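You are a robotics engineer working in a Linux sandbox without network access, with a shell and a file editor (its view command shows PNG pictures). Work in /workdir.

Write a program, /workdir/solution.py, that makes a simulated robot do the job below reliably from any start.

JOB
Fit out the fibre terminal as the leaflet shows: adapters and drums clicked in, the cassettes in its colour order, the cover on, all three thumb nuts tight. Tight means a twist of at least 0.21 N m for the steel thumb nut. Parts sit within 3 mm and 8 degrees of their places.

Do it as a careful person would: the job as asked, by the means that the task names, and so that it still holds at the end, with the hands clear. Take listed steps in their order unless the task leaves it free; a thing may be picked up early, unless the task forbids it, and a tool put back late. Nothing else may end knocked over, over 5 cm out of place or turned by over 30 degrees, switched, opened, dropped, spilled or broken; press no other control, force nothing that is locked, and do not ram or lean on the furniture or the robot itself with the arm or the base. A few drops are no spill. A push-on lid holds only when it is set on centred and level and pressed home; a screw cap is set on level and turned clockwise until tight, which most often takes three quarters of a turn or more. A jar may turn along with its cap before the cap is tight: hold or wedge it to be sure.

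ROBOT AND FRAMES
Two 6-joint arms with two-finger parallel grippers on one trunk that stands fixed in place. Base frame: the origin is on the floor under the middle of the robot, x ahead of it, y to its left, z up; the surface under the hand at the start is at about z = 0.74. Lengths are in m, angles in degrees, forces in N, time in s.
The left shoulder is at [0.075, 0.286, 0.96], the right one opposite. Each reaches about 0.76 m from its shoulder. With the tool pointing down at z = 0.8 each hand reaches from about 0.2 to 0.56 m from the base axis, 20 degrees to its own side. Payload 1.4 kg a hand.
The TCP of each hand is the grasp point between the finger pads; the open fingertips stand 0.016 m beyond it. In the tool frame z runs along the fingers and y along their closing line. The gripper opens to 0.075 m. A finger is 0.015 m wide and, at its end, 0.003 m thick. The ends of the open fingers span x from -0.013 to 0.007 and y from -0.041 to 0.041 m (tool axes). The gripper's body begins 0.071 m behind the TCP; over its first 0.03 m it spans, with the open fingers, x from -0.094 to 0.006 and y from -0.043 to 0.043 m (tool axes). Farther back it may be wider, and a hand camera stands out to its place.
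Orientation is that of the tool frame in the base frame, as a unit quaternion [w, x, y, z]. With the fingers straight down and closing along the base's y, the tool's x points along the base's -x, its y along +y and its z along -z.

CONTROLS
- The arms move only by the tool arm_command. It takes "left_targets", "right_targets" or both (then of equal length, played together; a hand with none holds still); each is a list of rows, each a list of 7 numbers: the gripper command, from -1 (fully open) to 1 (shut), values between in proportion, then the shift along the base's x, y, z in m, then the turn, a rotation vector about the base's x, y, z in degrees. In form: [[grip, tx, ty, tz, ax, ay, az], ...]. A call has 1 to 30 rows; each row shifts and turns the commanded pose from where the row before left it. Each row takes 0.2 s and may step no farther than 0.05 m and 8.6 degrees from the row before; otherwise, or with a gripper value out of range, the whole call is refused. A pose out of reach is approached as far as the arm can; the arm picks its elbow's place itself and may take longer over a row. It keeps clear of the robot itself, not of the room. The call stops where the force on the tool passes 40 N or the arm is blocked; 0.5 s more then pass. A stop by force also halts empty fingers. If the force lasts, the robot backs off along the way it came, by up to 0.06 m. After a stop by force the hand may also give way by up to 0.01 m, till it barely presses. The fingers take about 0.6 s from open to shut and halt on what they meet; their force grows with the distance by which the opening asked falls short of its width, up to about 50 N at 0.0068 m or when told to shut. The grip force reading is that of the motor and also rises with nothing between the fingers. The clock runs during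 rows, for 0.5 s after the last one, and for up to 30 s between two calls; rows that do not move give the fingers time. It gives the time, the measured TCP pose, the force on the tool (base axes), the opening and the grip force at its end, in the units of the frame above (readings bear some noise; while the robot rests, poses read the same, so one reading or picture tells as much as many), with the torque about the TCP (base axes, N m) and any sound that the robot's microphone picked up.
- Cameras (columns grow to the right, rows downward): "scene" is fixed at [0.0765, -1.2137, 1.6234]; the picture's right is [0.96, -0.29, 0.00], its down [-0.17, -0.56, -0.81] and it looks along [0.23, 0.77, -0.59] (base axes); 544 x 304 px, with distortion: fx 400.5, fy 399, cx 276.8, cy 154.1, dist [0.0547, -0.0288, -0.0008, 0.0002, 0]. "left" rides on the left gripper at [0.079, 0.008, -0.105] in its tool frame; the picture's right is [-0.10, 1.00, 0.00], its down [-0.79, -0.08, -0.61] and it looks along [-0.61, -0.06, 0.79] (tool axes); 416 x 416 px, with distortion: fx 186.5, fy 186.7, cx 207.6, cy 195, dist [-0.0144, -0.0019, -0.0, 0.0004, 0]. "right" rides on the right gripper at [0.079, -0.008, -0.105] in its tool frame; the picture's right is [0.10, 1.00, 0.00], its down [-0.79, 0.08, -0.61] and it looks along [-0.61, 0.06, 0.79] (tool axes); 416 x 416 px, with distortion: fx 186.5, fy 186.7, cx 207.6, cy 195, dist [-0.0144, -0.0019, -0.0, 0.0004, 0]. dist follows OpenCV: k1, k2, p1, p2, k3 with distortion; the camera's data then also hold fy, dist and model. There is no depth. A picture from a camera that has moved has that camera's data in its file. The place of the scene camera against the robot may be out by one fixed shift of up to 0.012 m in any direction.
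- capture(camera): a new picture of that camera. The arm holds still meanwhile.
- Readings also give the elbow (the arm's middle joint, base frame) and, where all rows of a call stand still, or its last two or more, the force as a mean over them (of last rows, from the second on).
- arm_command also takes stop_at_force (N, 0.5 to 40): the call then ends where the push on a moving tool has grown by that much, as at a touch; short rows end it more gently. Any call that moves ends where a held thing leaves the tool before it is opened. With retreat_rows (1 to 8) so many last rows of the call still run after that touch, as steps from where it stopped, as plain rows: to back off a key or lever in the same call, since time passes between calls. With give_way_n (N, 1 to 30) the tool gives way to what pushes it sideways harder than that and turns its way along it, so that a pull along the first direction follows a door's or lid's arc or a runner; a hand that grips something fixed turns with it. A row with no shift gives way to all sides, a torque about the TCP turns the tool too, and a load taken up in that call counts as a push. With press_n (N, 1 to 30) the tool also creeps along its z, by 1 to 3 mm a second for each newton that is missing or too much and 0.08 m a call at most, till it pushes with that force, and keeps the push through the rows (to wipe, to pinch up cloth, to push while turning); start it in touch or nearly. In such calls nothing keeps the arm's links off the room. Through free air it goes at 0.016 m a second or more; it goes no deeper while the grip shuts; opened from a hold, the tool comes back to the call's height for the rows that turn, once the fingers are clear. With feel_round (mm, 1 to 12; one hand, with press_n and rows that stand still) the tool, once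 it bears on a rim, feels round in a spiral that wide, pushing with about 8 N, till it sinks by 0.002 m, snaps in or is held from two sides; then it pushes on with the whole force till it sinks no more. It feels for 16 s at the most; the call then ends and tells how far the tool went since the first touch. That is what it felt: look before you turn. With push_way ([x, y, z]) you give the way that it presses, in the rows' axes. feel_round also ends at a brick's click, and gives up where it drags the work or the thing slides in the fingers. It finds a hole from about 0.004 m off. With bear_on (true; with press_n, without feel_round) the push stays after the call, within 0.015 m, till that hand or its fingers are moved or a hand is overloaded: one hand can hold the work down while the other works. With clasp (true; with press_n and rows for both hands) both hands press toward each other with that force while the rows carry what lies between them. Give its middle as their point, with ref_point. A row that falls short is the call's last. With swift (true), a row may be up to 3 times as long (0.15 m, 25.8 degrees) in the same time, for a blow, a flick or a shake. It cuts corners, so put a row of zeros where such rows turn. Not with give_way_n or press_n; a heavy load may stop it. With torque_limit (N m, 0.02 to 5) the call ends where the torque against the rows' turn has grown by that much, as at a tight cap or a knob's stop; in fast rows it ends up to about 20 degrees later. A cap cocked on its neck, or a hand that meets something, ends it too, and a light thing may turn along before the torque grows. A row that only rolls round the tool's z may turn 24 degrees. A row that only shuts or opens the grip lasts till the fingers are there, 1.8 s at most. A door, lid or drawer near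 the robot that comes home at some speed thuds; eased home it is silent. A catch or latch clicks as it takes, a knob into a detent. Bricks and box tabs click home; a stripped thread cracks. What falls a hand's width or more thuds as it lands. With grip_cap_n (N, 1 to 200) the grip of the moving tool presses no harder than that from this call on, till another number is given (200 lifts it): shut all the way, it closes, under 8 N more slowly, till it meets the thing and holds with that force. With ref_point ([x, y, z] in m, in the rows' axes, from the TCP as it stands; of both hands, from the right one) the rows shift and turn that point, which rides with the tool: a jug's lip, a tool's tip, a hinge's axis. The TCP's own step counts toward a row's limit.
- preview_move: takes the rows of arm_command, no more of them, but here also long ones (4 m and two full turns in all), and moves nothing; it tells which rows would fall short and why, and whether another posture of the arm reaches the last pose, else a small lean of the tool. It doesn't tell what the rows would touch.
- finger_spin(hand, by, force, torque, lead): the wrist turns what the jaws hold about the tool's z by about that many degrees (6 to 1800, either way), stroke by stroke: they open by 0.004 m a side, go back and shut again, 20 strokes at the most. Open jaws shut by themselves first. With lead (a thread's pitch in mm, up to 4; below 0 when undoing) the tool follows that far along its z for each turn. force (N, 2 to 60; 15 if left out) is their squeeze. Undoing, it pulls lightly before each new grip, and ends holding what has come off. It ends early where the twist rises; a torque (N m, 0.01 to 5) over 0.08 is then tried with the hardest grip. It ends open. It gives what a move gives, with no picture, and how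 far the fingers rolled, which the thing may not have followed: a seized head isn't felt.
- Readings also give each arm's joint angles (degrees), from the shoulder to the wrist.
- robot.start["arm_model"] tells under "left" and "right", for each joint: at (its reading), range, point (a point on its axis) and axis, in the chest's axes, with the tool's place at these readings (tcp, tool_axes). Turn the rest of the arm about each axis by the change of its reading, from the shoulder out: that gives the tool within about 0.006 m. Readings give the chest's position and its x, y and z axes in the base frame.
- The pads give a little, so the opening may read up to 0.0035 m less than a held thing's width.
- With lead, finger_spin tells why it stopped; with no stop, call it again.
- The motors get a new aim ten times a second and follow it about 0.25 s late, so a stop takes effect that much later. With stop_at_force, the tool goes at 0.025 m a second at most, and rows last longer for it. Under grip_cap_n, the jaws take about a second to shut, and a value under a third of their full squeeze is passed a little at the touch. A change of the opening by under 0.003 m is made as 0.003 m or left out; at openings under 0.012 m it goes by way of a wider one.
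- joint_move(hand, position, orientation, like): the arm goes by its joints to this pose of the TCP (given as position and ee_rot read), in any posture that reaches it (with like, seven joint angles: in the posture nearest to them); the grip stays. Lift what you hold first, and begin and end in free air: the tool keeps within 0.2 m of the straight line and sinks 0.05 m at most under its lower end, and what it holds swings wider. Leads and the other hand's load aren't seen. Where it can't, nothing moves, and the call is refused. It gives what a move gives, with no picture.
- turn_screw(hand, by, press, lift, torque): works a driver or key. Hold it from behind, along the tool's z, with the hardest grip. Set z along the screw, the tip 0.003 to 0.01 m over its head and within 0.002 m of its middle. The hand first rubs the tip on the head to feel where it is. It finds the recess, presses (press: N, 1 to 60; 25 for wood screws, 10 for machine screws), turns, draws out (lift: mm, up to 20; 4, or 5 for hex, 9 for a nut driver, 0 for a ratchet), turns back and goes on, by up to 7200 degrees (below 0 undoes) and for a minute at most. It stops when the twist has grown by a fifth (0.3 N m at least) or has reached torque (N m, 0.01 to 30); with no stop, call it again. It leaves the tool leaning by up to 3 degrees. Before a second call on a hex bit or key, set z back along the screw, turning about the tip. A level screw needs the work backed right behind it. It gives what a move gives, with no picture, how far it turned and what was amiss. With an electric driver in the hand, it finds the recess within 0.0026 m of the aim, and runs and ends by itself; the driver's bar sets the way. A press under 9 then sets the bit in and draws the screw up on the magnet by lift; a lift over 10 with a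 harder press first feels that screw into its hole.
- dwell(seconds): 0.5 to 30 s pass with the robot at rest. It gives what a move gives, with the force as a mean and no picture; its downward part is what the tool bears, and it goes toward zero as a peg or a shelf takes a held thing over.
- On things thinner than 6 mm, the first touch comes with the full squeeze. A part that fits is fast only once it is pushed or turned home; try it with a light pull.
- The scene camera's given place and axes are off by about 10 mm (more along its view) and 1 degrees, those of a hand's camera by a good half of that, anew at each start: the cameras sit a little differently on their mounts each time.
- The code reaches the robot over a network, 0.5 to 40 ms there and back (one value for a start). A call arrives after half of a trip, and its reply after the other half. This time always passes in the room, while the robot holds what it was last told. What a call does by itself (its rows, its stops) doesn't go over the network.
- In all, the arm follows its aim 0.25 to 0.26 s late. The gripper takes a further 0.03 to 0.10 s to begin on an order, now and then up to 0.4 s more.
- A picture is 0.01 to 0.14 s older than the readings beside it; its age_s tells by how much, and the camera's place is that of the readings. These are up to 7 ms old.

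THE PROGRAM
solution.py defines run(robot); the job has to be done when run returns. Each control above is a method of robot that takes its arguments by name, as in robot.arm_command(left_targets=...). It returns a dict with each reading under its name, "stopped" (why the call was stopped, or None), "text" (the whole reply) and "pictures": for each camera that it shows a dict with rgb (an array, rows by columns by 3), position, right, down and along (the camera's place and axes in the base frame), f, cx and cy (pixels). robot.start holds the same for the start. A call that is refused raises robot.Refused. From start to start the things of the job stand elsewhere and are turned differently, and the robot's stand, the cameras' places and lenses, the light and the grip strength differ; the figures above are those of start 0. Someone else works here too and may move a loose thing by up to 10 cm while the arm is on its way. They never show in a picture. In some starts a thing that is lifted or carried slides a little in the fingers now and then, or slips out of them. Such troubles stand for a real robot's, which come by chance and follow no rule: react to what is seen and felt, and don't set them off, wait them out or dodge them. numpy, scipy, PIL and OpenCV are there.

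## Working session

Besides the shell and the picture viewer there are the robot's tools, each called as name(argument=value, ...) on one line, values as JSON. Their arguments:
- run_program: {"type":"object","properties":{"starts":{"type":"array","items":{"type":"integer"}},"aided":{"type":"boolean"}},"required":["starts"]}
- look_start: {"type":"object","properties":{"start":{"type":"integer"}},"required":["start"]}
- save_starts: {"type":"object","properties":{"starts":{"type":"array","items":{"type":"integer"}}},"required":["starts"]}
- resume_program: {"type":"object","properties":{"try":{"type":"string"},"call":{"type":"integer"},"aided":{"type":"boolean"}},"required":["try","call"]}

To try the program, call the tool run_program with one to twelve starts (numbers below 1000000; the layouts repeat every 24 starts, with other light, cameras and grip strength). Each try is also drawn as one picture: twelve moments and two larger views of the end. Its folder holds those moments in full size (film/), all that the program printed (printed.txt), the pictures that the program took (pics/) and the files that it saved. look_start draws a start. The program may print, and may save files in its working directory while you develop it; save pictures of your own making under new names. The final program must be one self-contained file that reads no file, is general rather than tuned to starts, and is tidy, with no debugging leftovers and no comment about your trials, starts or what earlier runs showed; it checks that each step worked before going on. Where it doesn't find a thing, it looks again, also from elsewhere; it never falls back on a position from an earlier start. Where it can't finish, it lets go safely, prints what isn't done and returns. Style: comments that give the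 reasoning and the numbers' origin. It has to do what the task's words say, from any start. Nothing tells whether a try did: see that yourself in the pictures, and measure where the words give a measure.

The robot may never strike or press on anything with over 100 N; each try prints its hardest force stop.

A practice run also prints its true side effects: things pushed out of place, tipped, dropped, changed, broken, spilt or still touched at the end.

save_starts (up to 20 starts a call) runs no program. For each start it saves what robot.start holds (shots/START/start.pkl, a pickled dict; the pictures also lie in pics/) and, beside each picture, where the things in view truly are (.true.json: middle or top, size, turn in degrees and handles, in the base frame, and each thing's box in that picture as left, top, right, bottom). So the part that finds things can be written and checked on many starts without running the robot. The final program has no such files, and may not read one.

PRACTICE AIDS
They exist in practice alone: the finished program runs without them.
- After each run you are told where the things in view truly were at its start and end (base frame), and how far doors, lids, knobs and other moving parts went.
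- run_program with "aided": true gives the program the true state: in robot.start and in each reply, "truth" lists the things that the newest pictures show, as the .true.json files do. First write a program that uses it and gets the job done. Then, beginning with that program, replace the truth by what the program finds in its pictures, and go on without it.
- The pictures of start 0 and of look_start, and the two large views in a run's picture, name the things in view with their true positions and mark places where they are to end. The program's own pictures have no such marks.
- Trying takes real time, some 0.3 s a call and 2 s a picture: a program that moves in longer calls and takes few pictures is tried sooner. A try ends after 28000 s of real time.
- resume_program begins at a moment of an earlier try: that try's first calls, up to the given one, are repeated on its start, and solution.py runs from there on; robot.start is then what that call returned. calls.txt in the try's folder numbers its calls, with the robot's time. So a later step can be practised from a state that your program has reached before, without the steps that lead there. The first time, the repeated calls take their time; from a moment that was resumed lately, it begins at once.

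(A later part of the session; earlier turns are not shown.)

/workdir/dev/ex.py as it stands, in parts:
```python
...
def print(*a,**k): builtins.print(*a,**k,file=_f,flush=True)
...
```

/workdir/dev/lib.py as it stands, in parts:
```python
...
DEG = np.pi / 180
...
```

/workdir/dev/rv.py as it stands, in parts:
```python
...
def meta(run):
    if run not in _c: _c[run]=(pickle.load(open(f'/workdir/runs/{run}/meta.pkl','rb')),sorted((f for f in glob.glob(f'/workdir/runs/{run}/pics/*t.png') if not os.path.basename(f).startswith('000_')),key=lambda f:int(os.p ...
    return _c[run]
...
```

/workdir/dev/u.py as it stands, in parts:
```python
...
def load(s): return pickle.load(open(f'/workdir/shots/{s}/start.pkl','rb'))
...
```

```bash
cd /workdir/dev; export OMP_NUM_THREADS=1; cat > /tmp/t.py <<'E'
import pickle,numpy as np,sys
def L(t): return t if isinstance(t,list) else (t or {}).get('things',[])
for run,rng in (('030_start366',[184,185,186,242,243,246,247,250,251]),('026_start342',[114,115,116])):
    M=pickle.load(open(f'/workdir/runs/{run}/meta.pkl','rb'))
    for i in rng:
        print(run,i,[(np.round(np.multiply(t['centre'],1e3)).tolist(),t.get('tilt')) for t in L(M[i]['truth']) if 'drum' in t['name'] and t['centre'][0]>0.7], len(L(M[i]['truth'])))
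E
python /tmp/t.py; ./cl 026_start342 594 604; sed -n 1,193p ../src/a_base.py
```

```text
030_start366 184 [] 16
030_start366 185 [] 16
030_start366 186 [] 16
030_start366 242 [] 16
030_start366 243 [] 16
030_start366 246 [] 16
030_start366 247 [] 16
030_start366 250 [] 16
030_start366 251 [] 16
026_start342 114 [] 16
026_start342 115 [] 16
026_start342 116 [] 16
595 850.8 arm l 30 g-0.33 [145.7 -47.5 -9.5] [24.5 -0.5 -150.9] > [764.2 272.4 59.9] [0.1 -0.4 0.9] [0.05 0.06 0.03] 49.8 0.1 
598 853.9 arm l 2 g1.00 [8 3 -31] [0 0 0] > [772.5 274.4 28.3] [-6.8 0.0 2.4] [0.02 0.07 0.05] 0.0 44.1 
599 854.6 arm l 1 g1.00 [-0.9 1.4 -2.9] [0 0 0] > [771.5 276.2 27.1] [-1.0 -0.7 0.6] [0.02 0.02 0.03] 0.0 44.3 
600 855.8 arm l 3 g1.00 [0 0 -15] [0 0 0] > [771 276.5 9.3] [-2.9 0.2 1.2] [-0.02 -0.03 0.01] 0.0 44.3 
601 858.1 arm l 9 g1.00 [-20.8 0.7 -36.7] [-0.3 6.2 0.5] > [771.6 274.6 7.3] [-9.3 0.3 6.4] [-0.04 -0.1 -0.03] 0.0 44.6 
602 862.3 arm l 18 g1.00 [-142.7 6 2.4] [-0.2 1.3 0.1] > [624.2 284.5 -11] [4.8 0.1 0.1] [0.03 0.09 0.0] 0.0 44.4 
603 863.2 arm l 2 g1.00 [16.6 1.4 58.8] [0.8 -4 -0.3] > [624.1 284.6 28.2] [2.9 0.0 -2.0] [-0.01 -0.06 0.01] 0.0 44.6 
604 864.1 arm l 1 g0.63 [0 0 0] [0 0 0] > [623 284.7 26.9] [0.1 -0.4 -1.3] [0.01 0.01 0.03] 13.9 0.0 
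"""Fit out the fibre terminal in the order of its leaflet.

The arms are soft and their readings are several degrees off, so every part is
measured with a hand camera against the fingers and against the housing, by
fitting the edges of a small solid model. The last millimetre is left to the
arm's own give. Where a seat or a part is out of comfortable reach, the
housing or the part is first slid or passed to a better place.

Lengths are in mm and angles in radians unless a name or a table says degrees.
Axes are those of the robot's base, with z counted from the table top.
"""
import contextlib
import functools
import itertools
from collections import defaultdict, namedtuple

import cv2
import numpy as np
from scipy.optimize import least_squares
from scipy.sparse import csgraph, csr_matrix
from scipy.spatial.transform import Rotation

TABLE = np.array([0.0, 0.0, 740.0])  # the table top in the base frame
DEG = np.pi / 180
UP = np.array([0.0, 0.0, 1.0])


class Trouble(Exception):
    """A step did not work out; the caller may look again and retry."""


class Stopped(Trouble):
    """The robot has ended a move early."""


# ---------------------------------------------------------------- geometry

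def rot(axis, angle):
    """Turn about x, y or z (0, 1, 2); angle may be an array."""
    angle = np.asarray(angle, float)
    i, j = (axis + 1) % 3, (axis + 2) % 3
    R = np.zeros(angle.shape + (3, 3))
    R[..., axis, axis] = 1
    R[..., i, i] = R[..., j, j] = np.cos(angle)
    R[..., j, i] = np.sin(angle)
    R[..., i, j] = -np.sin(angle)
    return R


def rot_by(vector):
    return cv2.Rodrigues(np.asarray(vector, float))[0]


def rot_vector(R):
    return Rotation.from_matrix(R).as_rotvec()


def frame(p=(0, 0, 0), R=np.eye(3)):
    """Pose matrix, or a stack of them."""
    p = np.asarray(p, float)
    T = np.zeros(np.broadcast_shapes(p.shape[:-1], R.shape[:-2]) + (4, 4))
    T[..., :3, :3], T[..., :3, 3], T[..., 3, 3] = R, p, 1
    return T


def flat(x, y, yaw=0.0, z=0.0):
    """Pose of an upright thing."""
    return frame(np.stack(np.broadcast_arrays(x, y, z), -1), rot(2, yaw))


def yaw_of(T):
    return np.arctan2(T[..., 1, 0], T[..., 0, 0])


def levelled(T, z=0.0):
    return flat(T[0, 3], T[1, 3], yaw_of(T), z)


def inverse(T):
    R = np.swapaxes(T[..., :3, :3], -1, -2)
    return frame(-(R @ T[..., :3, 3:])[..., 0], R)


def apply(T, points):
    """Carry points by a pose, or a list of points by each of many poses."""
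    shift = T[:3, 3] if T.ndim == 2 else T[..., None, :3, 3]
    return np.asarray(points) @ np.swapaxes(T[..., :3, :3], -1, -2) + shift


def moved(T, shift):
    return frame(T[..., :3, 3] + shift, T[..., :3, :3])


def raised(T, height):
    return moved(T, height * UP)


def nudged(T, step):
    """T after a shift and a turn (six numbers) in its own axes."""
    return T @ frame(step[:3], rot_by(step[3:]))


def step_to(A, B):
    """The step for which nudged(A, step) is B."""
    D = inverse(A) @ B
    return np.r_[D[:3, 3], rot_vector(D[:3, :3])]


def between(A, B, share):
    return nudged(A, share * step_to(A, B))


def apart(A, B):
    """Distance of two poses in plan view."""
    return np.hypot(A[..., 0, 3] - B[..., 0, 3], A[..., 1, 3] - B[..., 1, 3])


def wrapped(angle, period=2 * np.pi):
    return (angle + period / 2) % period - period / 2


def span(half, step):
    n = int(round(half / step))
    return np.arange(-n, n + 1) * step


def mesh(*axes):
    return [a.ravel() for a in np.meshgrid(*axes, indexing="ij")]


def around(pose, shifts, turns):
    """The pose shifted along x and y and turned about its vertical, in all combinations."""
    x, y, yaw = mesh(shifts, shifts, np.multiply(turns, DEG))
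    return moved(flat(x, y, yaw) @ frame(R=pose[:3, :3]), pose[:3, 3])


def circle(count):
    """Level unit vectors all round."""
    return rot(2, np.arange(count) * 2 * np.pi / count)[..., 0]


# -------------------------------------------------------------- kinematics

# Link offsets and ranges of robot.start["arm_model"], restated with all joints
# at zero when the arm points straight up and with the right arm's senses.
SHOULDERS = {"left": np.array([60.0, 300, 220]), "right": np.array([60.0, -300, 220])}
AXES = (2, 1, 1, 1, 0, 2)
LINKS = np.array([[0, 0, 0], [20, 0, 0], [0, 0, 264], [-60, 0, 245], [0, 0, 74], [0, 0, 0]])
WRIST_TO_TCP = np.array([44, 0, 166.3])
UPPER_ARM, FOREARM, STRAIGHT_ELBOW = 264, np.hypot(60, 245), np.arctan2(60, 245)
RANGES = np.array([[-148, 148], [-88, 118], [2, 175], [-88, 88], [-88, 88], [-118, 118]]) * DEG


def forward(shoulder, q):
    """Tool pose at joint angles q, and its Jacobian (shift rows, then turn rows)."""
    R, p, axes, pivots = np.eye(3), shoulder, [], []
    for angle, axis, link in zip(q, AXES, LINKS):
        p = p + R @ link
        axes.append(R[:, axis])
        pivots.append(p)
        R = R @ rot(axis, angle)
    p = p + R @ WRIST_TO_TCP
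    return frame(p, R), np.vstack([np.cross(axes, p - np.array(pivots)).T, np.transpose(axes)])


def backward(shoulder, T, least_bend=0.0):
    """Joint angles (elbow up) for tool poses, and by how much the arm is too short.

    Out of reach, the wrist stays on the line from the shoulder to its place.
    """
    R = T[..., :3, :3]
    wrist = T[..., :3, 3] - R @ WRIST_TO_TCP - shoulder
    swing = np.arctan2(wrist[..., 1], wrist[..., 0])
    M = rot(2, -swing) @ R
    pitch = np.arctan2(M[..., 0, 2], M[..., 2, 2]) % (2 * np.pi)
    out = np.hypot(wrist[..., 0], wrist[..., 1]) - LINKS[1, 0] - LINKS[4, 2] * np.sin(pitch)
    up = wrist[..., 2] - LINKS[4, 2] * np.cos(pitch)
    cosine = (out ** 2 + up ** 2 - UPPER_ARM ** 2 - FOREARM ** 2) / (2 * UPPER_ARM * FOREARM)
    bend = np.maximum(np.arccos(np.clip(cosine, -1, 1)), least_bend)
    lift = np.arctan2(out, up) - np.arctan2(FOREARM * np.sin(bend), UPPER_ARM + FOREARM * np.cos(bend))
    elbow = bend + STRAIGHT_ELBOW
    q = np.stack([swing, lift, elbow, pitch - lift - elbow, -np.arcsin(np.clip(M[..., 1, 2], -1, 1)),
                  np.arctan2(M[..., 1, 0], M[..., 1, 1])], -1)
    return q, np.hypot(out, up) - UPPER_ARM - FOREARM


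def pointing(yaw, tilt, roll=0.0):
    """Tool axes with the fingers down, then tipped by tilt towards the heading yaw.

    Without roll the jaws close level and across that heading, and the camera is
    on the side that the fingers point away from.
    """
    return rot(2, yaw) @ rot(1, -np.asarray(tilt)) @ rot(2, roll) @ np.diag([-1.0, 1, -1])
```

```bash
cd /workdir/dev; grep -E "stock (grommet|cover)|table" ../runs/030_start369/log.txt | sed -E 's/ +/ /g' | cut -c1-130 | head -12; ./lg 030_start369 1500 2900 'PLAN|TROUBLE|refind (cover|grommet)|raked|lie|HEARD|slid' | cut -c1-150 | head -100
```

```text
[137s c88 p27] table [ 315 -614 955 586] strip [384 136 89 0 0] leaflet [852 49 -78 0 0]
[137s c88 p27] stock cover 0.88 1.05 [ 573 -376 72 0 0]
[137s c88 p27] stock grommet 0.94 0.83 [ 400 -352 68 0 0]
[137s c88 p27] stock grommet 0.93 0.88 [ 376 -432 32 0 0]
[137s c88 p27] stock grommet 0.9 0.9 [ 360 -172 41 0 0]
[137s c88 p27] stock grommet 0.46 0.49 [438 208 53 0 0]
[1722s c1123 p214] stock grommet 0.36 0.41 [ 466 -344 -15 0 0]
[1903s c1180 p232] stock grommet 0.36 0.44 [ 465 -345 -14 0 0]
[2118s c1322 p264] table [ 315 -608 955 586] strip [390 139 89 0 0] leaflet [846 61 -78 0 0]
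[2917s c1944 p445] table [ 318 -392 958 475] strip [390 142 89 0 0] leaflet [852 49 -78 0 0]
[1500s c1003 p187] refind grommet [-0.4 0 0 0 0 0.1] 0.9
[1534s c1036 p192] PLAN fit grommet 2 right 8 0.62 0.09
[1538s c1039 p193] refind grommet [-0.6 -2.5 0 0 0 -0.5] 1.04
[1546s c1044 p194] refind grommet [-0.6 -0.1 0 0 0 0] 0.97
[1576s c1077 p199] PLAN stage grommet right 22 [360 -173 41 0 0] -> [395 -325 0 0 0] 9.69
[1581s c1080 p200] refind grommet [-1.5 0.2 0 0 0 1.7] 0.56
[1581s c1080 p200] TROUBLE the grommet is not where it was
[1597s c1089 p203] lie grommet [359 -173 42 1 2] [0.91, 1.03, 1.05]
[1597s c1089 p203] PLAN stage grommet right 22 [359 -173 42 0 0] -> [420 -300 45 0 0] 10.31
[1621s c1092 p204] refind grommet [-0.3 -0.5 0 0 0 1] 0.49
[1621s c1092 p204] TROUBLE the grommet is not where it was
[1635s c1101 p207] lie grommet [360 -173 -141 0 1] [1.06, 1.07, 1.06]
[1635s c1101 p207] PLAN stage grommet right 22 [360 -173 -141 0 0] -> [420 -300 45 0 0] 11.97
[1664s c1104 p208] refind grommet [1.6 -1.2 0 0 0 3] 0.53
[1664s c1104 p208] TROUBLE the grommet is not where it was
[1681s c1113 p211] lie grommet [360 -174 41 1 3] [0.92, 1.03, 1.08]
[1681s c1113 p211] PLAN stage grommet right 16 [360 -174 41 0 0] -> [395 -350 45 0 0] 12.35
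[1710s c1116 p212] refind grommet [-0.9 1.5 0 0 0 1.2] 0.61
[1718s c1120 p213] refind grommet [-1.4 -0.3 0 0 0 -0.9] 0.51
[1718s c1120 p213] TROUBLE the grommet is not where it was
[1732s c1129 p216] lie grommet [361 -174 -139 0 1] [0.85, 1.0, 1.06]
[1732s c1129 p216] PLAN stage grommet right 16 [361 -174 -139 0 0] -> [420 -300 45 0 0] 12.63
[1760s c1132 p217] refind grommet [1.6 -1.6 0 0 0 1.4] 0.65
[1767s c1136 p218] refind grommet [-0.9 -0.4 0 0 0 -1.3] 0.48
[1767s c1136 p218] TROUBLE the grommet is not where it was
[1782s c1145 p221] lie grommet [360 -173 -137 0 1] [0.87, 0.97, 1.06]
[1782s c1145 p221] PLAN stage grommet right 16 [360 -173 -137 0 0] -> [420 -300 45 0 0] 13.67
[1806s c1148 p222] refind grommet [1 -0.9 0 0 0 -1.2] 0.58
[1812s c1152 p223] refind grommet [-0.2 0.3 0 0 0 -1.5] 0.48
[1812s c1152 p223] TROUBLE the grommet is not where it was
[1826s c1162 p226] lie grommet [359 -174 -141 0 0] [1.04, 1.03, 1.04]
[1826s c1162 p226] PLAN stage grommet right 22 [359 -174 -141 0 0] -> [395 -375 -23 0 0] 14.28
[1855s c1165 p227] refind grommet [0.4 -0.5 0 0 0 3.1] 0.55
[1855s c1165 p227] TROUBLE the grommet is not where it was
[1870s c1174 p230] lie grommet [359 -173 -137 0 1] [1.03, 0.96, 1.06]
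[1870s c1174 p230] PLAN stage grommet right 22 [359 -173 -137 0 0] -> [395 -325 23 0 0] 12.36
[1896s c1177 p231] refind grommet [-0.3 0 0 0 0 -1] 0.54
[1896s c1177 p231] TROUBLE the grommet is not where it was
[1903s c1180 p232] PLAN stage cover right 0 [573 -376 72 0 0] -> [495 -500 -90 0 0] 10.96
[1910s c1183 p233] refind cover [0.5 -2.7 0 0 0 -0.1] 0.94
[1919s c1188 p234] refind cover [0.1 -0.1 0 0 0 0] 0.89
[1941s c1210 p237] refind cover [0.6 -1.8 0 0 0 0.1] 0.9
[1941s c1210 p237] PLAN fit grommet 3 right 22 5.3 3.42
[1947s c1213 p238] refind grommet [13.4 -21.7 0 0 0 -0.6] 0.53
[1947s c1213 p238] TROUBLE the grommet is not where it was
[1962s c1222 p241] lie grommet [396 -236 110 24 79] [0.61, 0.53, -0.35]
[1962s c1222 p241] PLAN place [473 -70 28 0 0] -> [521 -10 -92 0 0] 516.1 all 4833
[1962s c1222 p241] PLAN slide left 16 11 18
[2012s c1236 p243] slid [473 -70 28 0 0] [569 -90 -32 0 0] [562 -92 -33 0 0] 3.4 [29 -13.8 1.3 3530.7 7040.6 -441.5]
[2013s c1237 p243] slid [473 -70 28 0 0] [569 -90 -32 0 0] [575 -85 -31 0 0] 3.4 [39.1 -17.2 2.2 4474.5 9134.1 169.1]
[2018s c1243 p244] PLAN slide right 16 6 8
[2036s c1255 p246] slid [564 -94 -34 0 0] [553 -50 -82 0 0] [551 -52 -82 0 0] 3.4 [-1.4 2 -1.4 -51.5 -275.7 -163.5]
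[2036s c1255 p246] slid [564 -94 -34 0 0] [553 -50 -82 0 0] [551 -52 -82 0 0] 3.4 [-1.4 2 -1.4 -51.5 -275.7 -163.5]
[2041s c1261 p247] PLAN slide left 16 3 3
[2057s c1272 p249] slid [551 -55 -82 0 0] [521 -10 -92 0 0] [518 -10 -93 0 0] 3.4 [-4.7 4.4 -0.7 -600.8 -952.4 -92.6]
[2057s c1272 p249] slid [551 -55 -82 0 0] [521 -10 -92 0 0] [518 -10 -93 0 0] 3.4 [-4.7 4.4 -0.7 -600.8 -952.4 -92.6]
[2061s c1277 p250] PLAN stage grommet right 12 [405 -230 110 21 0] -> [470 -200 23 0 0] 9.62
[2069s c1281 p251] refind grommet [-3.7 40.4 -7.9 0 0 0] 0.4
[2069s c1281 p251] TROUBLE the grommet is not where it was
[2189s c1370 p279] lie grommet [361 -174 -139 0 1] [0.93, 0.97, 0.95]
[2189s c1370 p279] PLAN fit grommet 3 right 0 3.99 1.8
[2215s c1373 p280] refind grommet [0.2 -1.6 0 0 0 0] 0.95
[2221s c1377 p281] refind grommet [0.6 -0.2 0 0 0 0.4] 0.82
[2300s c1449 p298] TROUBLE the cover is not to be seen
[2344s c1486 p310] TROUBLE the cover is not to be seen
[2390s c1523 p322] PLAN place [517 -13 -92 0 0] -> [517 -173 -72 0 0] 202.91 all 3809
[2390s c1523 p322] PLAN slide right 16 9 9
[2415s c1536 p324] slid [517 -13 -92 0 0] [517 -173 -72 0 0] [514 -173 -72 0 0] 3.4 [-1 -1.4 -1.3 183.3 -231.1 352.4]
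[2415s c1536 p324] slid [517 -13 -92 0 0] [517 -173 -72 0 0] [514 -173 -72 0 0] 3.4 [-1 -1.4 -1.3 183.3 -231.1 352.4]
[2419s c1541 p325] TROUBLE the cover is not to be seen
[2464s c1578 p337] TROUBLE the cover is not to be seen
[2507s c1615 p349] TROUBLE the cover is not to be seen
[2551s c1653 p361] PLAN place [515 -174 -72 0 0] -> [515 -334 -112 0 0] 226.6 all 2398
[2551s c1653 p361] PLAN slide right 16 9 9
[2576s c1666 p363] slid [515 -174 -72 0 0] [515 -334 -112 0 0] [517 -335 -111 0 0] 3.4 [-7.8 0.1 -3.2 -306.6 -1938 -398.9]
[2576s c1666 p363] slid [515 -174 -72 0 0] [515 -334 -112 0 0] [517 -335 -111 0 0] 3.4 [-7.8 0.1 -3.2 -306.6 -1938 -398.9]
[2580s c1671 p364] TROUBLE the cover is not to be seen
[2626s c1709 p376] TROUBLE the cover is not to be seen
[2674s c1746 p388] TROUBLE the cover is not to be seen
[2720s c1785 p400] PLAN place [514 -332 -110 0 0] -> [482 -452 -90 0 0] 170.77 all 1541
[2720s c1785 p400] PLAN slide right 16 7 7
[2742s c1797 p402] HEARD heard: thud, thud, thud
[2742s c1797 p402] slid [514 -332 -110 0 0] [482 -452 -90 0 0] [481 -453 -90 0 0] 3.4 [-4 -1.2 -2.7 -177.9 -847.3 126.5]
[2742s c1797 p402] slid [514 -332 -110 0 0] [482 -452 -90 0 0] [481 -453 -90 0 0] 3.4 [-4 -1.2 -2.7 -177.9 -847.3 126.5]
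[2746s c1802 p403] TROUBLE the cover is not to be seen
[2746s c1802 p403] PLAN stage thumb nut right 0 [344 -501 0 0 0] -> [495 -225 0 0 0] 5.06
[2820s c1866 p420] TROUBLE the cover is not to be seen
[2865s c1903 p432] TROUBLE the cover is not to be seen
```

View /workdir/runs/030_start369/film.png

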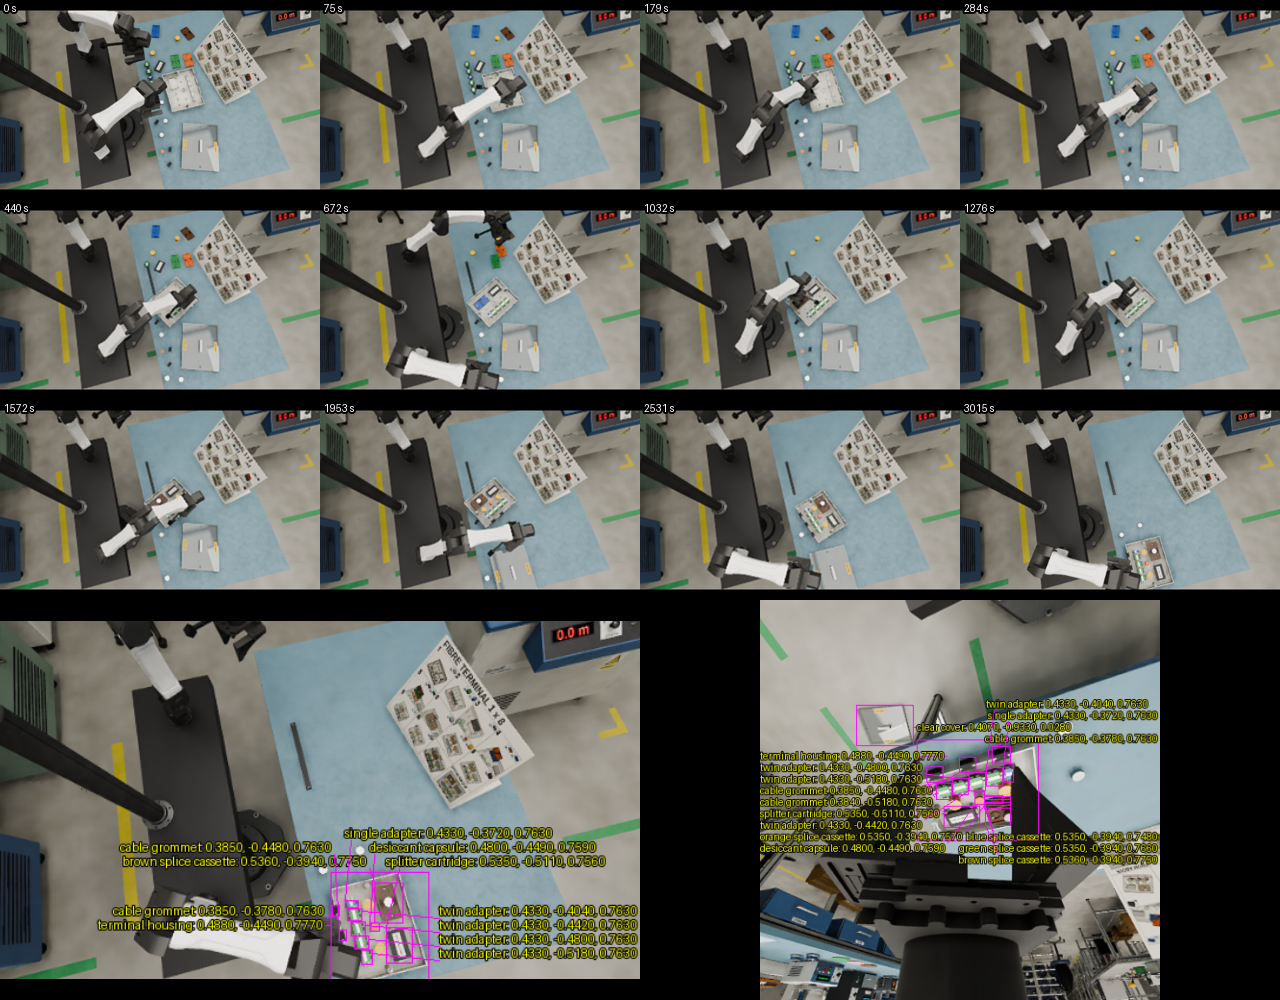

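```bash
cd /workdir/dev; grep -E "stock (thumb|cover)|table" ../runs/030_start383/log.txt | sed -E 's/ +/ /g' | cut -c1-130 | head -12; ./lg 030_start383 1380 1800 | grep -v suspect | cut -c1-150 | head -100
```

```text
[141s c91 p28] table [ 363 -500 1003 691] strip [429 241 94 0 0] leaflet [870 13 -87 0 0]
[141s c91 p28] stock cover 0.85 0.9 [ 643 -178 -87 0 0]
[141s c91 p28] stock thumb nut 0.96 0.86 [ 518 -349 0 0 0]
[141s c91 p28] stock thumb nut 0.96 0.77 [ 418 -169 0 0 0]
[141s c91 p28] stock thumb nut 0.96 0.81 [381 138 0 0 0]
[477s c323 p66] stock cover 0.78 0.95 [ 629 -213 -84 0 0]
[518s c340 p68] stock cover 0.78 0.89 [ 631 -205 96 0 0]
[718s c464 p92] stock cover 0.84 0.95 [ 592 -221 -83 0 0]
[751s c476 p94] stock cover 0.84 0.95 [ 579 -258 -80 0 0]
[1765s c1108 p214] stock cover 0.83 0.9 [ 617 -302 -22 0 0]
[1771s c1111 p215] stock cover 0.83 0.9 [ 617 -301 -22 0 0]
[1776s c1114 p216] stock cover 0.84 0.9 [ 617 -302 158 0 0]
[1388s c866 p164] raked brown cassette [-117 -67.4 0] [-0.7 -1.2 2.5 0 0.3 0.1]
[1397s c871 p165] PLAN fit brown cassette left 16 1.54 3.21
[1404s c874 p166] refind brown cassette [1.1 0.8 0 0 0 0.1] 0.8
[1411s c877 p167] refind brown cassette [2.9 -0.1 0 0 0 -0.2] 0.8
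[1416s c882 p167] took brown cassette error -1.9 55.2 [-1.1 0 0.1 0 -0.1 0]
[1417s c883 p167] lifted brown cassette 22.52
[1418s c885 p168] grip brown cassette 55.2 [3.1 0 -1.2 0 -0.4 -0.2] 0.7 0.7 => [1.8 0 -0.2 0 -0.3 -0.1]
[1426s c888 p169] grip brown cassette 55.2 [0.1 0 0.3 0.1 -0.3 0] 0.78 0.78 => [0 0 0.1 0 -0.2 0]
[1426s c888 p169] housing [0.6 -0.3 0.1 -0.5 -0.1 -0.1] 0.86
[1430s c893 p170] grip brown cassette 55.2 [0 0 0.1 0 -0.2 0] 0.77 0.77 => [0 0 0 0 -0.1 0]
[1430s c893 p170] housing [-0.6 -0.2 -0.7 0.2 0 0] 0.84
[1433s c896 p170] landed [-2.2 -0.6 3.9 -0.2 0.4 0.1] depth 15.9
[1434s c898 p171] grip brown cassette 55.2 [-0.1 0 0.1 0 0 0] 0.75 0.75 => [0 0 0 0 0 0]
[1434s c898 p171] housing [-0.5 -0.6 0 0.5 0 0.2] 0.84
[1434s c898 p171] inside [-1.7 0.4 3.5 -0.7 0.3 0]
[1438s c901 p171] push 6 [-0.6 -0.4 -0.8] [3.9 -1 6.5] 
[1442s c905 p171] still moving [0.3 0.1 1.1]
[1443s c907 p172] housing [0.6 0.4 0.9 -0.4 -0.1 -0.1] 0.84
[1443s c907 p172] INSPECT brown cassette [-0.6 -0.3 0.1 0.2 -0.3 0.1] 0.8
[1443s c907 p172] PLAN fit stack nut left 16 0.83 5.86
[1448s c910 p173] refind thumb nut [-2.9 -0.5 0 0 0 0] 0.77
[1452s c914 p174] refind thumb nut [-1 -0.6 0 0 0 0] 0.84
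[1459s c921 p174] took thumb nut error -0.74 26.1 [0.3 0 -0.1 0 -0.1 0]
[1460s c922 p174] lifted thumb nut 32.42
[1461s c924 p175] grip thumb nut 26.1 [0.9 0 -0.3 0 1.5 0] 0.75 0.74 => [0.4 0 0.1 0 0.2 0]
[1461s c924 p175] stroke [75 -37.5] 15.0 16
[1466s c927 p176] grip thumb nut 26.1 [-0.7 0 0.4 0 1.3 0] 0.92 0.94 => [0 0 0 0 0.1 0]
[1466s c927 p176] housing [0.2 2.5 0.3 -0.3 0.1 0.2] 0.82
[1474s c936 p177] grip thumb nut 26.1 [-1.2 0 0.9 0 1.5 0] 0.9 0.89 => [0 0 0 0 0.1 0]
[1474s c936 p177] housing [0.5 -0.5 -0.4 0.2 0 0] 0.82
[1478s c940 p177] landed [-1.6 0 7.2 0.3 0.6 -0.1] depth 7.5
[1485s c942 p177] turned [-1.9 0.1 6.6 0.2 0.9 0.7]
[1487s c945 p178] grip thumb nut 26.1 [-0.5 0.1 -0.2 0 -7.9 0] 0.71 0.52 => [-0.1 0 -0.2 0 -0.7 0]
[1487s c945 p178] housing [0 0.4 -0.1 -0.4 -0.3 -0.4] 0.78
[1487s c945 p178] pulled [0.3 -1 20.8 -0.1 0.3 0.5] [-3 0.1 -1.2] [57.6 -20.4 11.7]
[1494s c950 p179] grip thumb nut 26.1 [-0.1 0 -0.3 0 -6.7 0] 0.89 0.59 => [0 0 -0.1 0 -0.6 0]
[1494s c950 p179] housing [0.3 -0.4 0.5 0.5 0.3 0] 0.82
[1507s c962 p179] landed [0.1 0 6.8 0 -0.2 -0.2] depth 7.5
[1514s c964 p179] turned [-0.5 -2.4 5.9 -0.7 0.6 0.3]
[1516s c967 p180] grip thumb nut 26.1 [0 0.1 -0.3 0 -6.3 0] 0.85 0.49 => [0 0 -0.1 0 -0.6 0]
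[1516s c967 p180] housing [0 0.9 0.7 -0.1 -0.2 0] 0.84
[1516s c967 p180] pulled [-0.9 -6 8.9 -0.9 0.6 0.1] [4.9 -1.9 -0.2] [95 -34.5 18.7]
[1520s c970 p180] stroke [67.5 -37.5] 15.0 16
[1525s c973 p181] housing [-0.2 -1.3 -1.2 -0.1 0.3 -0.1] 0.84
[1525s c973 p181] height -1.62
[1532s c978 p181] TROUBLE the thumb nut is not between the jaws
[1549s c987 p184] housing [-3.5 3.3 -0.2 -0.1 -0.2 0] 0.81
[1549s c987 p184] INSPECT stack nut [0 0 -2.5 0.3 0 0] 0.56
[1549s c987 p184] housing [0.1 -0.2 -0.7 -0.1 0.3 0.2] 0.85
[1549s c987 p184] INSPECT stack nut [0.1 0 -1.6 0.4 0.2 0] 0.39
[1549s c987 p184] housing [0.2 -1.3 0.3 -0.1 0 -0.3] 0.82
[1549s c987 p184] INSPECT stack nut [-0.1 0 8.9 0 -0.5 0] 0.51
[1549s c987 p184] housing [-0.2 1.5 -0.3 -0.4 0 0.1] 0.81
[1549s c987 p184] housing [-0.2 1.3 -0.7 -0.1 0.3 0.3] 0.84
[1549s c987 p184] housing [0 0 0.4 0 0 0] 0.82
[1549s c987 p184] rate 0.52
[1549s c987 p184] lie thumb nut [656 78 73 20 109] [0.61, 0.43, 0.24]
[1549s c987 p184] PLAN place [562 36 -38 0 0] -> [594 76 2 0 0] 167.89 all 6352
[1549s c987 p184] PLAN slide left 16 5 5
[1574s c990 p185] housing [-0.3 -0.2 -0.9 -0.4 -0.2 0] 0.84
[1578s c995 p186] housing [-0.3 -0.2 -0.1 0.1 0 0] 0.78
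[1583s c998 p186] towed 9.31
[1584s c999 p186] towed 8.61
[1584s c999 p186] slid [562 36 -38 0 0] [594 76 2 0 0] [598 81 3 0 0] 3.3 [4.3 -2.5 -0.6 491.3 1091.3 382.7]
[1585s c1000 p186] slid [562 36 -38 0 0] [594 76 2 0 0] [592 70 1 0 0] 3.3 [-0.9 -1.6 -0.5 56.5 130.1 -349.7]
[1590s c1006 p187] housing [-1.6 -2.1 -0.5 0.2 0.1 -0.3] 0.84
[1590s c1006 p187] PLAN place [594 78 2 0 0] -> [610 98 2 0 0] 26.61 all 6370
[1590s c1006 p187] PLAN slide left 16 2 2
[1598s c1009 p188] housing [-0.3 -3.5 -0.3 -0.1 -0.2 -0.2] 0.82
[1601s c1013 p189] housing [-0.7 -0.3 0.1 -0.1 0 -0.1] 0.81
[1604s c1016 p189] towed 8.8
[1604s c1016 p189] slid [594 78 2 0 0] [610 98 2 0 0] [608 103 3 0 0] 3.3 [28.2 -14.1 0.3 4072 6628.9 -628.8]
[1605s c1017 p189] slid [594 78 2 0 0] [610 98 2 0 0] [609 91 1 0 0] 3.3 [24.8 -16.2 0.1 3753.5 5906.7 -986.2]
[1611s c1023 p190] housing [-1 -3.8 0 -0.2 -0.1 -0.5] 0.81
[1611s c1023 p190] TROUBLE the thumb nut cannot be got hold of
[1627s c1032 p193] housing [2.3 2.3 -0.4 0 -0.1 0.1] 0.8
[1627s c1032 p193] INSPECT stack nut [0 0 -2.3 0.5 0.7 0] 0.52
[1627s c1032 p193] housing [0.2 -1.3 -0.9 0 0 0] 0.92
[1627s c1032 p193] INSPECT stack nut [0.1 0 -1.7 0.1 1.3 0] 0.45
[1627s c1032 p193] housing [-1.5 -1.5 -1.1 0.2 -0.4 -0.2] 0.82
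[1627s c1032 p193] INSPECT stack nut [0 0 12 0.2 -0.1 0] 0.44
[1627s c1032 p193] housing [1.3 2.8 -0.4 0 -0.1 0.2] 0.79
[1627s c1032 p193] housing [1.5 1.5 -0.9 0 0 0.2] 0.9
[1627s c1032 p193] housing [0 0 -1.1 0.2 -0.4 0] 0.82
[1627s c1032 p193] rate 0.57
[1627s c1032 p193] lie thumb nut [598 75 -92 20 107] [0.27, 0.24, 0.3]
[1686s c1069 p205] housing [-4 -2.7 -4 0 0.5 -0.2] 0.81
[1686s c1069 p205] housing [-0.9 -1.9 -1 0.2 -0.1 -0.1] 0.88
[1686s c1069 p205] housing [-11.7 0.6 -10.6 -1.4 1.7 -0.1] 0.64
[1686s c1069 p205] housing [-12.1 0.1 -10.3 -1.2 1.7 -0.1] 0.66
[1686s c1069 p205] housing [-4.3 -6.8 -5.9 -2.6 -0.6 -0.1] 0.66
[1686s c1069 p205] housing [-5.1 -8.2 -4.8 -2.6 -0.5 -0.1] 0.65
[1704s c1079 p208] housing [-2.2 -1.1 -3.7 -2 0.5 0.8] 0.69
[1704s c1079 p208] housing [-2.2 -1.1 -3.7 -2 0.5 0.8] 0.69
[1704s c1079 p208] INSPECT stack nut [0 0 -1 0 0 0] 0.0
[1704s c1079 p208] housing [2.1 1.7 -2.3 0 0.3 -0.7] 0.73
[1704s c1079 p208] INSPECT stack nut [0 0 -1 0 0 0] 0.0
[1704s c1079 p208] housing [-15.4 -14.5 0 0 0 -3] 0.0
[1704s c1079 p208] housing [-25.7 -24.2 0 0 0 -6] 0.0
[1704s c1079 p208] housing [-2 -1 -3.3 -1.5 0.4 0.7] 0.69
```

View /workdir/runs/030_start383/film.png

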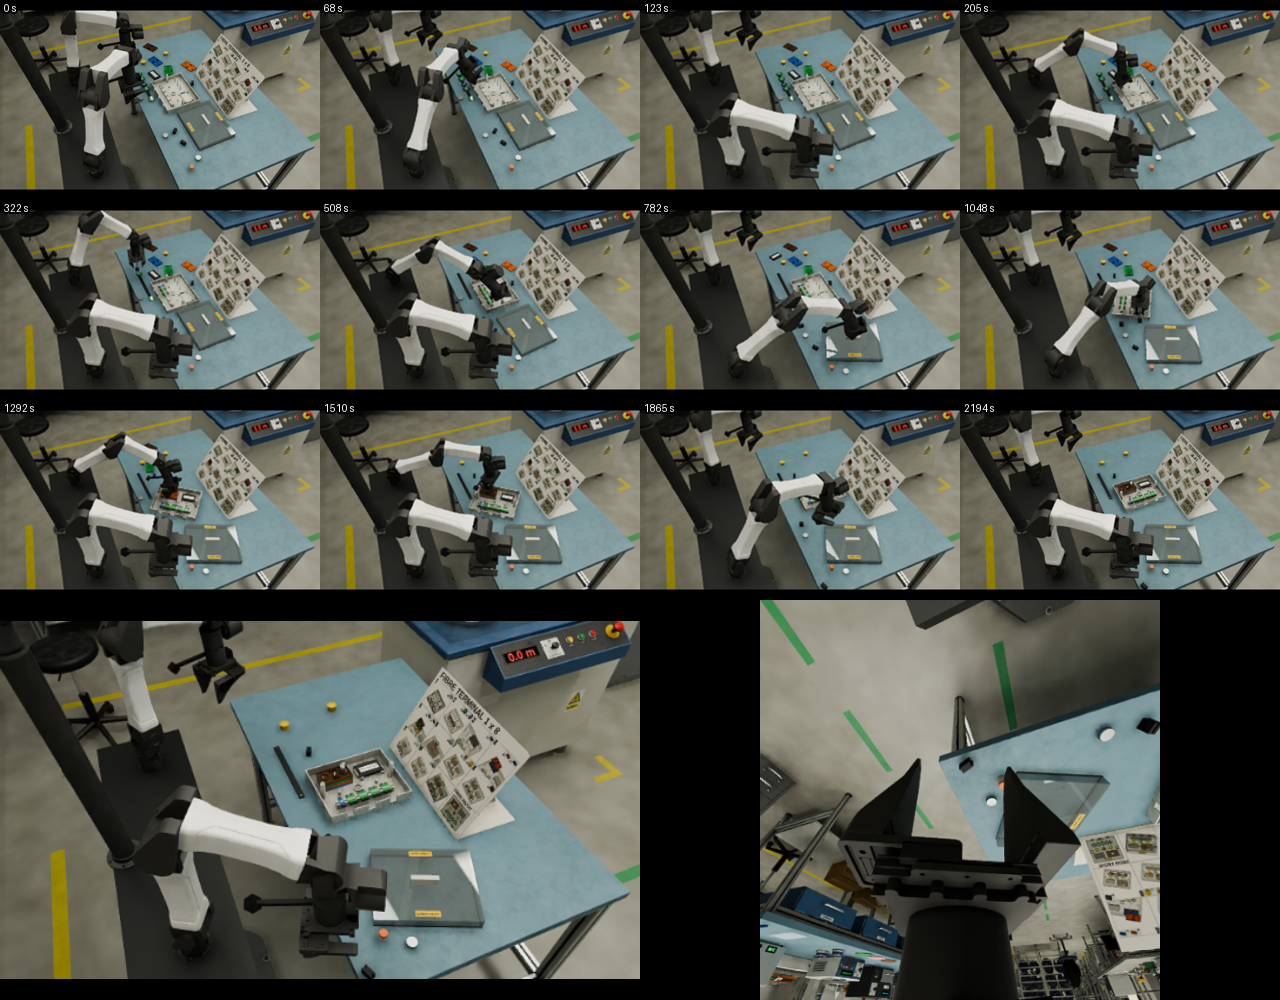

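```bash
cd /workdir/dev; W=200 ./cl 030_start383 940 979; cat > /tmp/t.py <<'E'
import pickle,numpy as np,sys
from lib import *
M=pickle.load(open('/workdir/runs/030_start383/meta.pkl','rb'))
def L(t): return t if isinstance(t,list) else (t or {}).get('things',[])
for i in range(176,186):
    print(i,M[i]['arm'],M[i]['q']/DEG,[(np.round(np.multiply(t['centre'],1e3)).tolist(),t.get('tilt')) for t in L(M[i]['truth']) if 'nut' in t['name']])
print(M[180]['offsets']/DEG)
E
PYTHONPATH=. python /tmp/t.py;  ./lg 030_start383 1700 2300 'PLAN|TROUBLE|raked|lie|HEARD|slid' | cut -c1-150 | head -40
```

```text
940 1478.3 arm l 2 g1.00 [-3.9 1.6 -8.4] [0.5 1.2 0] > [550.5 84.2 72.3] [-3.8 1.4 2.2] [-0.1 0.09 -0.03] 26.1 54.3 
941 1481.5 arm l 13 g1.00 [-2 0.8 -4.2] [0.2 0.6 0.2] > [550.6 83.1 72.5] [8.3 -3.9 3.3] [-0.05 0.14 -0.03] 26.1 53.7 
942 1485.2 arm l 16 g1.00 [5.1 5.3 0.2] [1.9 -2.1 -112.5] > [556.6 91.5 72.1] [-3.1 0.8 3.6] [0.14 0.03 0.06] 26.1 54.0 
943 1485.9 arm l 1 g1.00 [5.8 -2.6 29.8] [-0.8 -1.7 0] > [556.6 90.5 85.5] [-8.2 2.7 -0.3] [0.01 -0.07 0.0] 26.1 54.2 
946 1491.5 arm l 16 g1.00 [-4.5 -3.6 -1] [-5.8 4.6 111.9] > [552.9 87.9 88.5] [-8.6 4.4 -0.7] [-0.04 -0.05 0.01] 26.1 53.6 
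947 1492.2 arm l 1 g1.00 [0.2 -0.1 -7.8] [-0.4 0.6 0] > [554.1 85.7 85.2] [0.0 0.0 -0.2] [0.01 0.01 -0.03] 26.1 54.7 
948 1493.0 arm l 1 g1.00 [-0.9 0.3 -4.7] [0 0 0] > [550.8 87.5 73.4] [3.0 -2.4 1.1] [0.0 -0.02 0.03] 26.1 53.9 
951 1495.2 arm l 1 g1.00 [-1.2 -0.8 2.9] [0.2 0.4 0] > [550.1 86.5 77.2] [1.9 -0.7 0.7] [0.0 0.0 -0.04] 26.1 54.2 
952 1496.4 arm l 3 g1.00 [0 0 0] [0 0 0] > [550.1 86.7 76.9] [-2.3 -0.7 0.1] [0.01 0.0 -0.05] 26.1 53.8 
953 1497.5 arm l 3 g1.00 [0 0 0] [0 0 0] > [550.1 86.7 76.9] [-0.7 0.3 -1.0] [0.04 0.03 -0.02] 26.1 54.3 
954 1498.7 arm l 3 g1.00 [0 0 0] [0 0 0] > [550.1 86.6 77] [-0.9 0.0 -0.5] [0.03 0.0 -0.01] 26.1 54.0 
955 1499.8 arm l 3 g1.00 [0 0 0] [0 0 0] > [550.1 86.6 77] [-1.3 0.4 -1.1] [0.0 0.05 0.01] 26.1 54.3 
956 1500.7 arm l 1 g1.00 [-0.2 -0.2 0.6] [0 0 0] > [549.7 87.8 77.3] [-8.1 4.5 -2.1] [-0.03 -0.06 0.01] 26.1 54.3 
957 1501.8 arm l 3 g1.00 [0 0 0] [0 0 0] > [551 86.4 80.2] [-2.0 1.7 -1.6] [0.01 -0.01 -0.01] 26.1 54.0 
958 1502.9 arm l 3 g1.00 [0 0 0] [0 0 0] > [551.1 86.4 80.2] [-2.7 1.2 -0.9] [0.01 0.01 0.0] 26.1 53.7 
959 1504.1 arm l 3 g1.00 [0 0 0] [0 0 0] > [551.1 86.4 80.2] [-3.8 1.5 0.1] [0.0 0.02 0.03] 26.1 53.9 
960 1505.2 arm l 3 g1.00 [0 0 0] [0 0 0] > [551.1 86.4 80.2] [-2.6 1.1 -0.9] [0.04 -0.04 0.02] 26.1 53.8 
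961 1506.2 arm l 2 g1.00 [1.5 -1.1 -9.1] [0 0 0] > [552.5 85.6 73.2] [-1.9 0.6 0.0] [0.02 0.01 0.02] 26.1 54.1 
962 1507.1 arm l 2 g1.00 [-3.7 1.6 -8.4] [0.5 1.1 0] > [552.6 85.2 72.8] [2.7 -1.5 4.0] [0.01 -0.01 0.04] 26.1 54.3 
963 1510.3 arm l 13 g1.00 [-1.9 0.8 -4.2] [0.2 0.6 0.2] > [552.6 84.7 72.7] [7.3 -3.2 3.6] [0.05 0.04 0.01] 26.1 54.0 
964 1514.2 arm l 16 g1.00 [6.7 3.6 0.4] [1.9 -2 -112.5] > [555.4 89.3 71.9] [-7.9 2.9 2.8] [0.01 -0.01 0.07] 26.1 54.1 
965 1515.0 arm l 1 g1.00 [2.6 -1.1 29] [-0.7 -1.7 0] > [552.3 89.8 75.3] [3.4 -1.3 -0.3] [0.0 0.01 0.0] 26.1 54.0 
968 1518.0 arm l 4 g1.00 [2.8 -0.2 -14.9] [0.3 0 0] > [558 88.4 75.3] [-1.9 -0.2 -0.6] [0.04 -0.01 -0.01] 26.1 53.4 
969 1519.0 arm l 1 g0.01 [0 0 0] [0 0 0] > [558.2 88.5 73.4] [-2.8 0.6 0.5] [0.01 0.02 0.01] 37.2 0.1 
970 1519.9 arm l 2 g0.01 [-9.8 4.2 43.8] [0 0 0] > [548.3 92.8 108] [-7.2 2.1 -1.3] [-0.02 -0.03 0.02] 37.2 0.0 
971 1524.1 arm l 18 g-0.07 [2.1 -4.4 -9.1] [0.3 -1.1 105] > [551.4 88.4 110.7] [4.7 -0.8 0.2] [0.04 0.11 -0.04] 40.2 0.0 
974 1526.6 arm l 2 g-0.07 [-0.2 -1.2 -41] [0.1 0.2 -0.1] > [552.6 85 70.4] [5.4 -2.8 1.3] [0.03 0.06 -0.02] 40.2 0.0 
975 1527.3 arm l 1 g-0.07 [0.2 0.5 -2.2] [0 0 0] > [553 84.9 70] [1.3 -1.1 -0.4] [-0.01 0.03 0.01] 40.2 0.1 
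976 1528.1 arm l 1 g-0.07 [-0.1 0.6 -1.9] [0 0 0] > [553.4 84.9 68.9] [0.9 -0.4 0.5] [0.05 0.02 0.0] 40.2 0.8 
977 1530.4 arm l 1 g1.00 [0 0 0] [0 0 0] {'grip_cap_n': 8} > [557.3 79.2 73.9] [-7.4 1.6 2.0] [0.01 -0.08 -0.02] 13.8 9.7 
978 1531.8 arm l 1 g-0.07 [0 0 0] [0 0 0] > [555.3 78.3 71.6] [-1.5 0.3 -0.3] [-0.04 0.0 -0.01] 39.6 0.0 
979 1535.5 arm l 15 g-1.00 [-14.4 24.2 79.9] [0.5 -2.2 -81.4] > [536.6 112.4 139.2] [2.3 -2.2 0.1] [0.02 -0.01 0.02] 74.7 0.0 
[1704s c1079 p208] lie thumb nut [515 -252 57 18 91] [0.5, 0.73, 0.52]
[1704s c1079 p208] PLAN stage grommet right 8 [438 -254 -53 0 0] -> [393 -450 -68 0 0] 2.49
[1756s c1105 p213] TROUBLE the cover is out of reach
[1765s c1108 p214] TROUBLE the cover is out of reach
[1771s c1111 p215] TROUBLE the cover is out of reach
[1776s c1114 p216] TROUBLE the cover is out of reach
[1783s c1118 p217] TROUBLE the cover is out of reach
[1788s c1121 p218] TROUBLE the cover is out of reach
[1968s c1247 p258] TROUBLE the cover is not to be seen
[1968s c1247 p258] TROUBLE the cover is out of reach
[1979s c1251 p259] TROUBLE the cover is out of reach
[1985s c1254 p260] TROUBLE the cover is out of reach
[1990s c1257 p261] TROUBLE the cover is out of reach
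[1995s c1260 p262] TROUBLE the cover is out of reach
[2000s c1263 p263] TROUBLE the cover is out of reach
[2006s c1266 p264] TROUBLE the cover is out of reach
[2024s c1276 p267] TROUBLE the cover is out of reach
[2155s c1366 p295] TROUBLE the cover is not to be seen
[2155s c1366 p295] TROUBLE the cover is out of reach
[2167s c1371 p296] TROUBLE the cover is out of reach
[2173s c1374 p297] TROUBLE the cover is out of reach
[2178s c1377 p298] TROUBLE the cover is out of reach
[2182s c1380 p299] TROUBLE the cover is out of reach
[2188s c1383 p300] TROUBLE the cover is out of reachTraceback (most recent call last):
  File "/tmp/t.py", line 2, in <module>
    from lib import *
  File "/workdir/dev/lib.py", line 18, in <module>
    import cv2
ModuleNotFoundError: No module named 'cv2'
```

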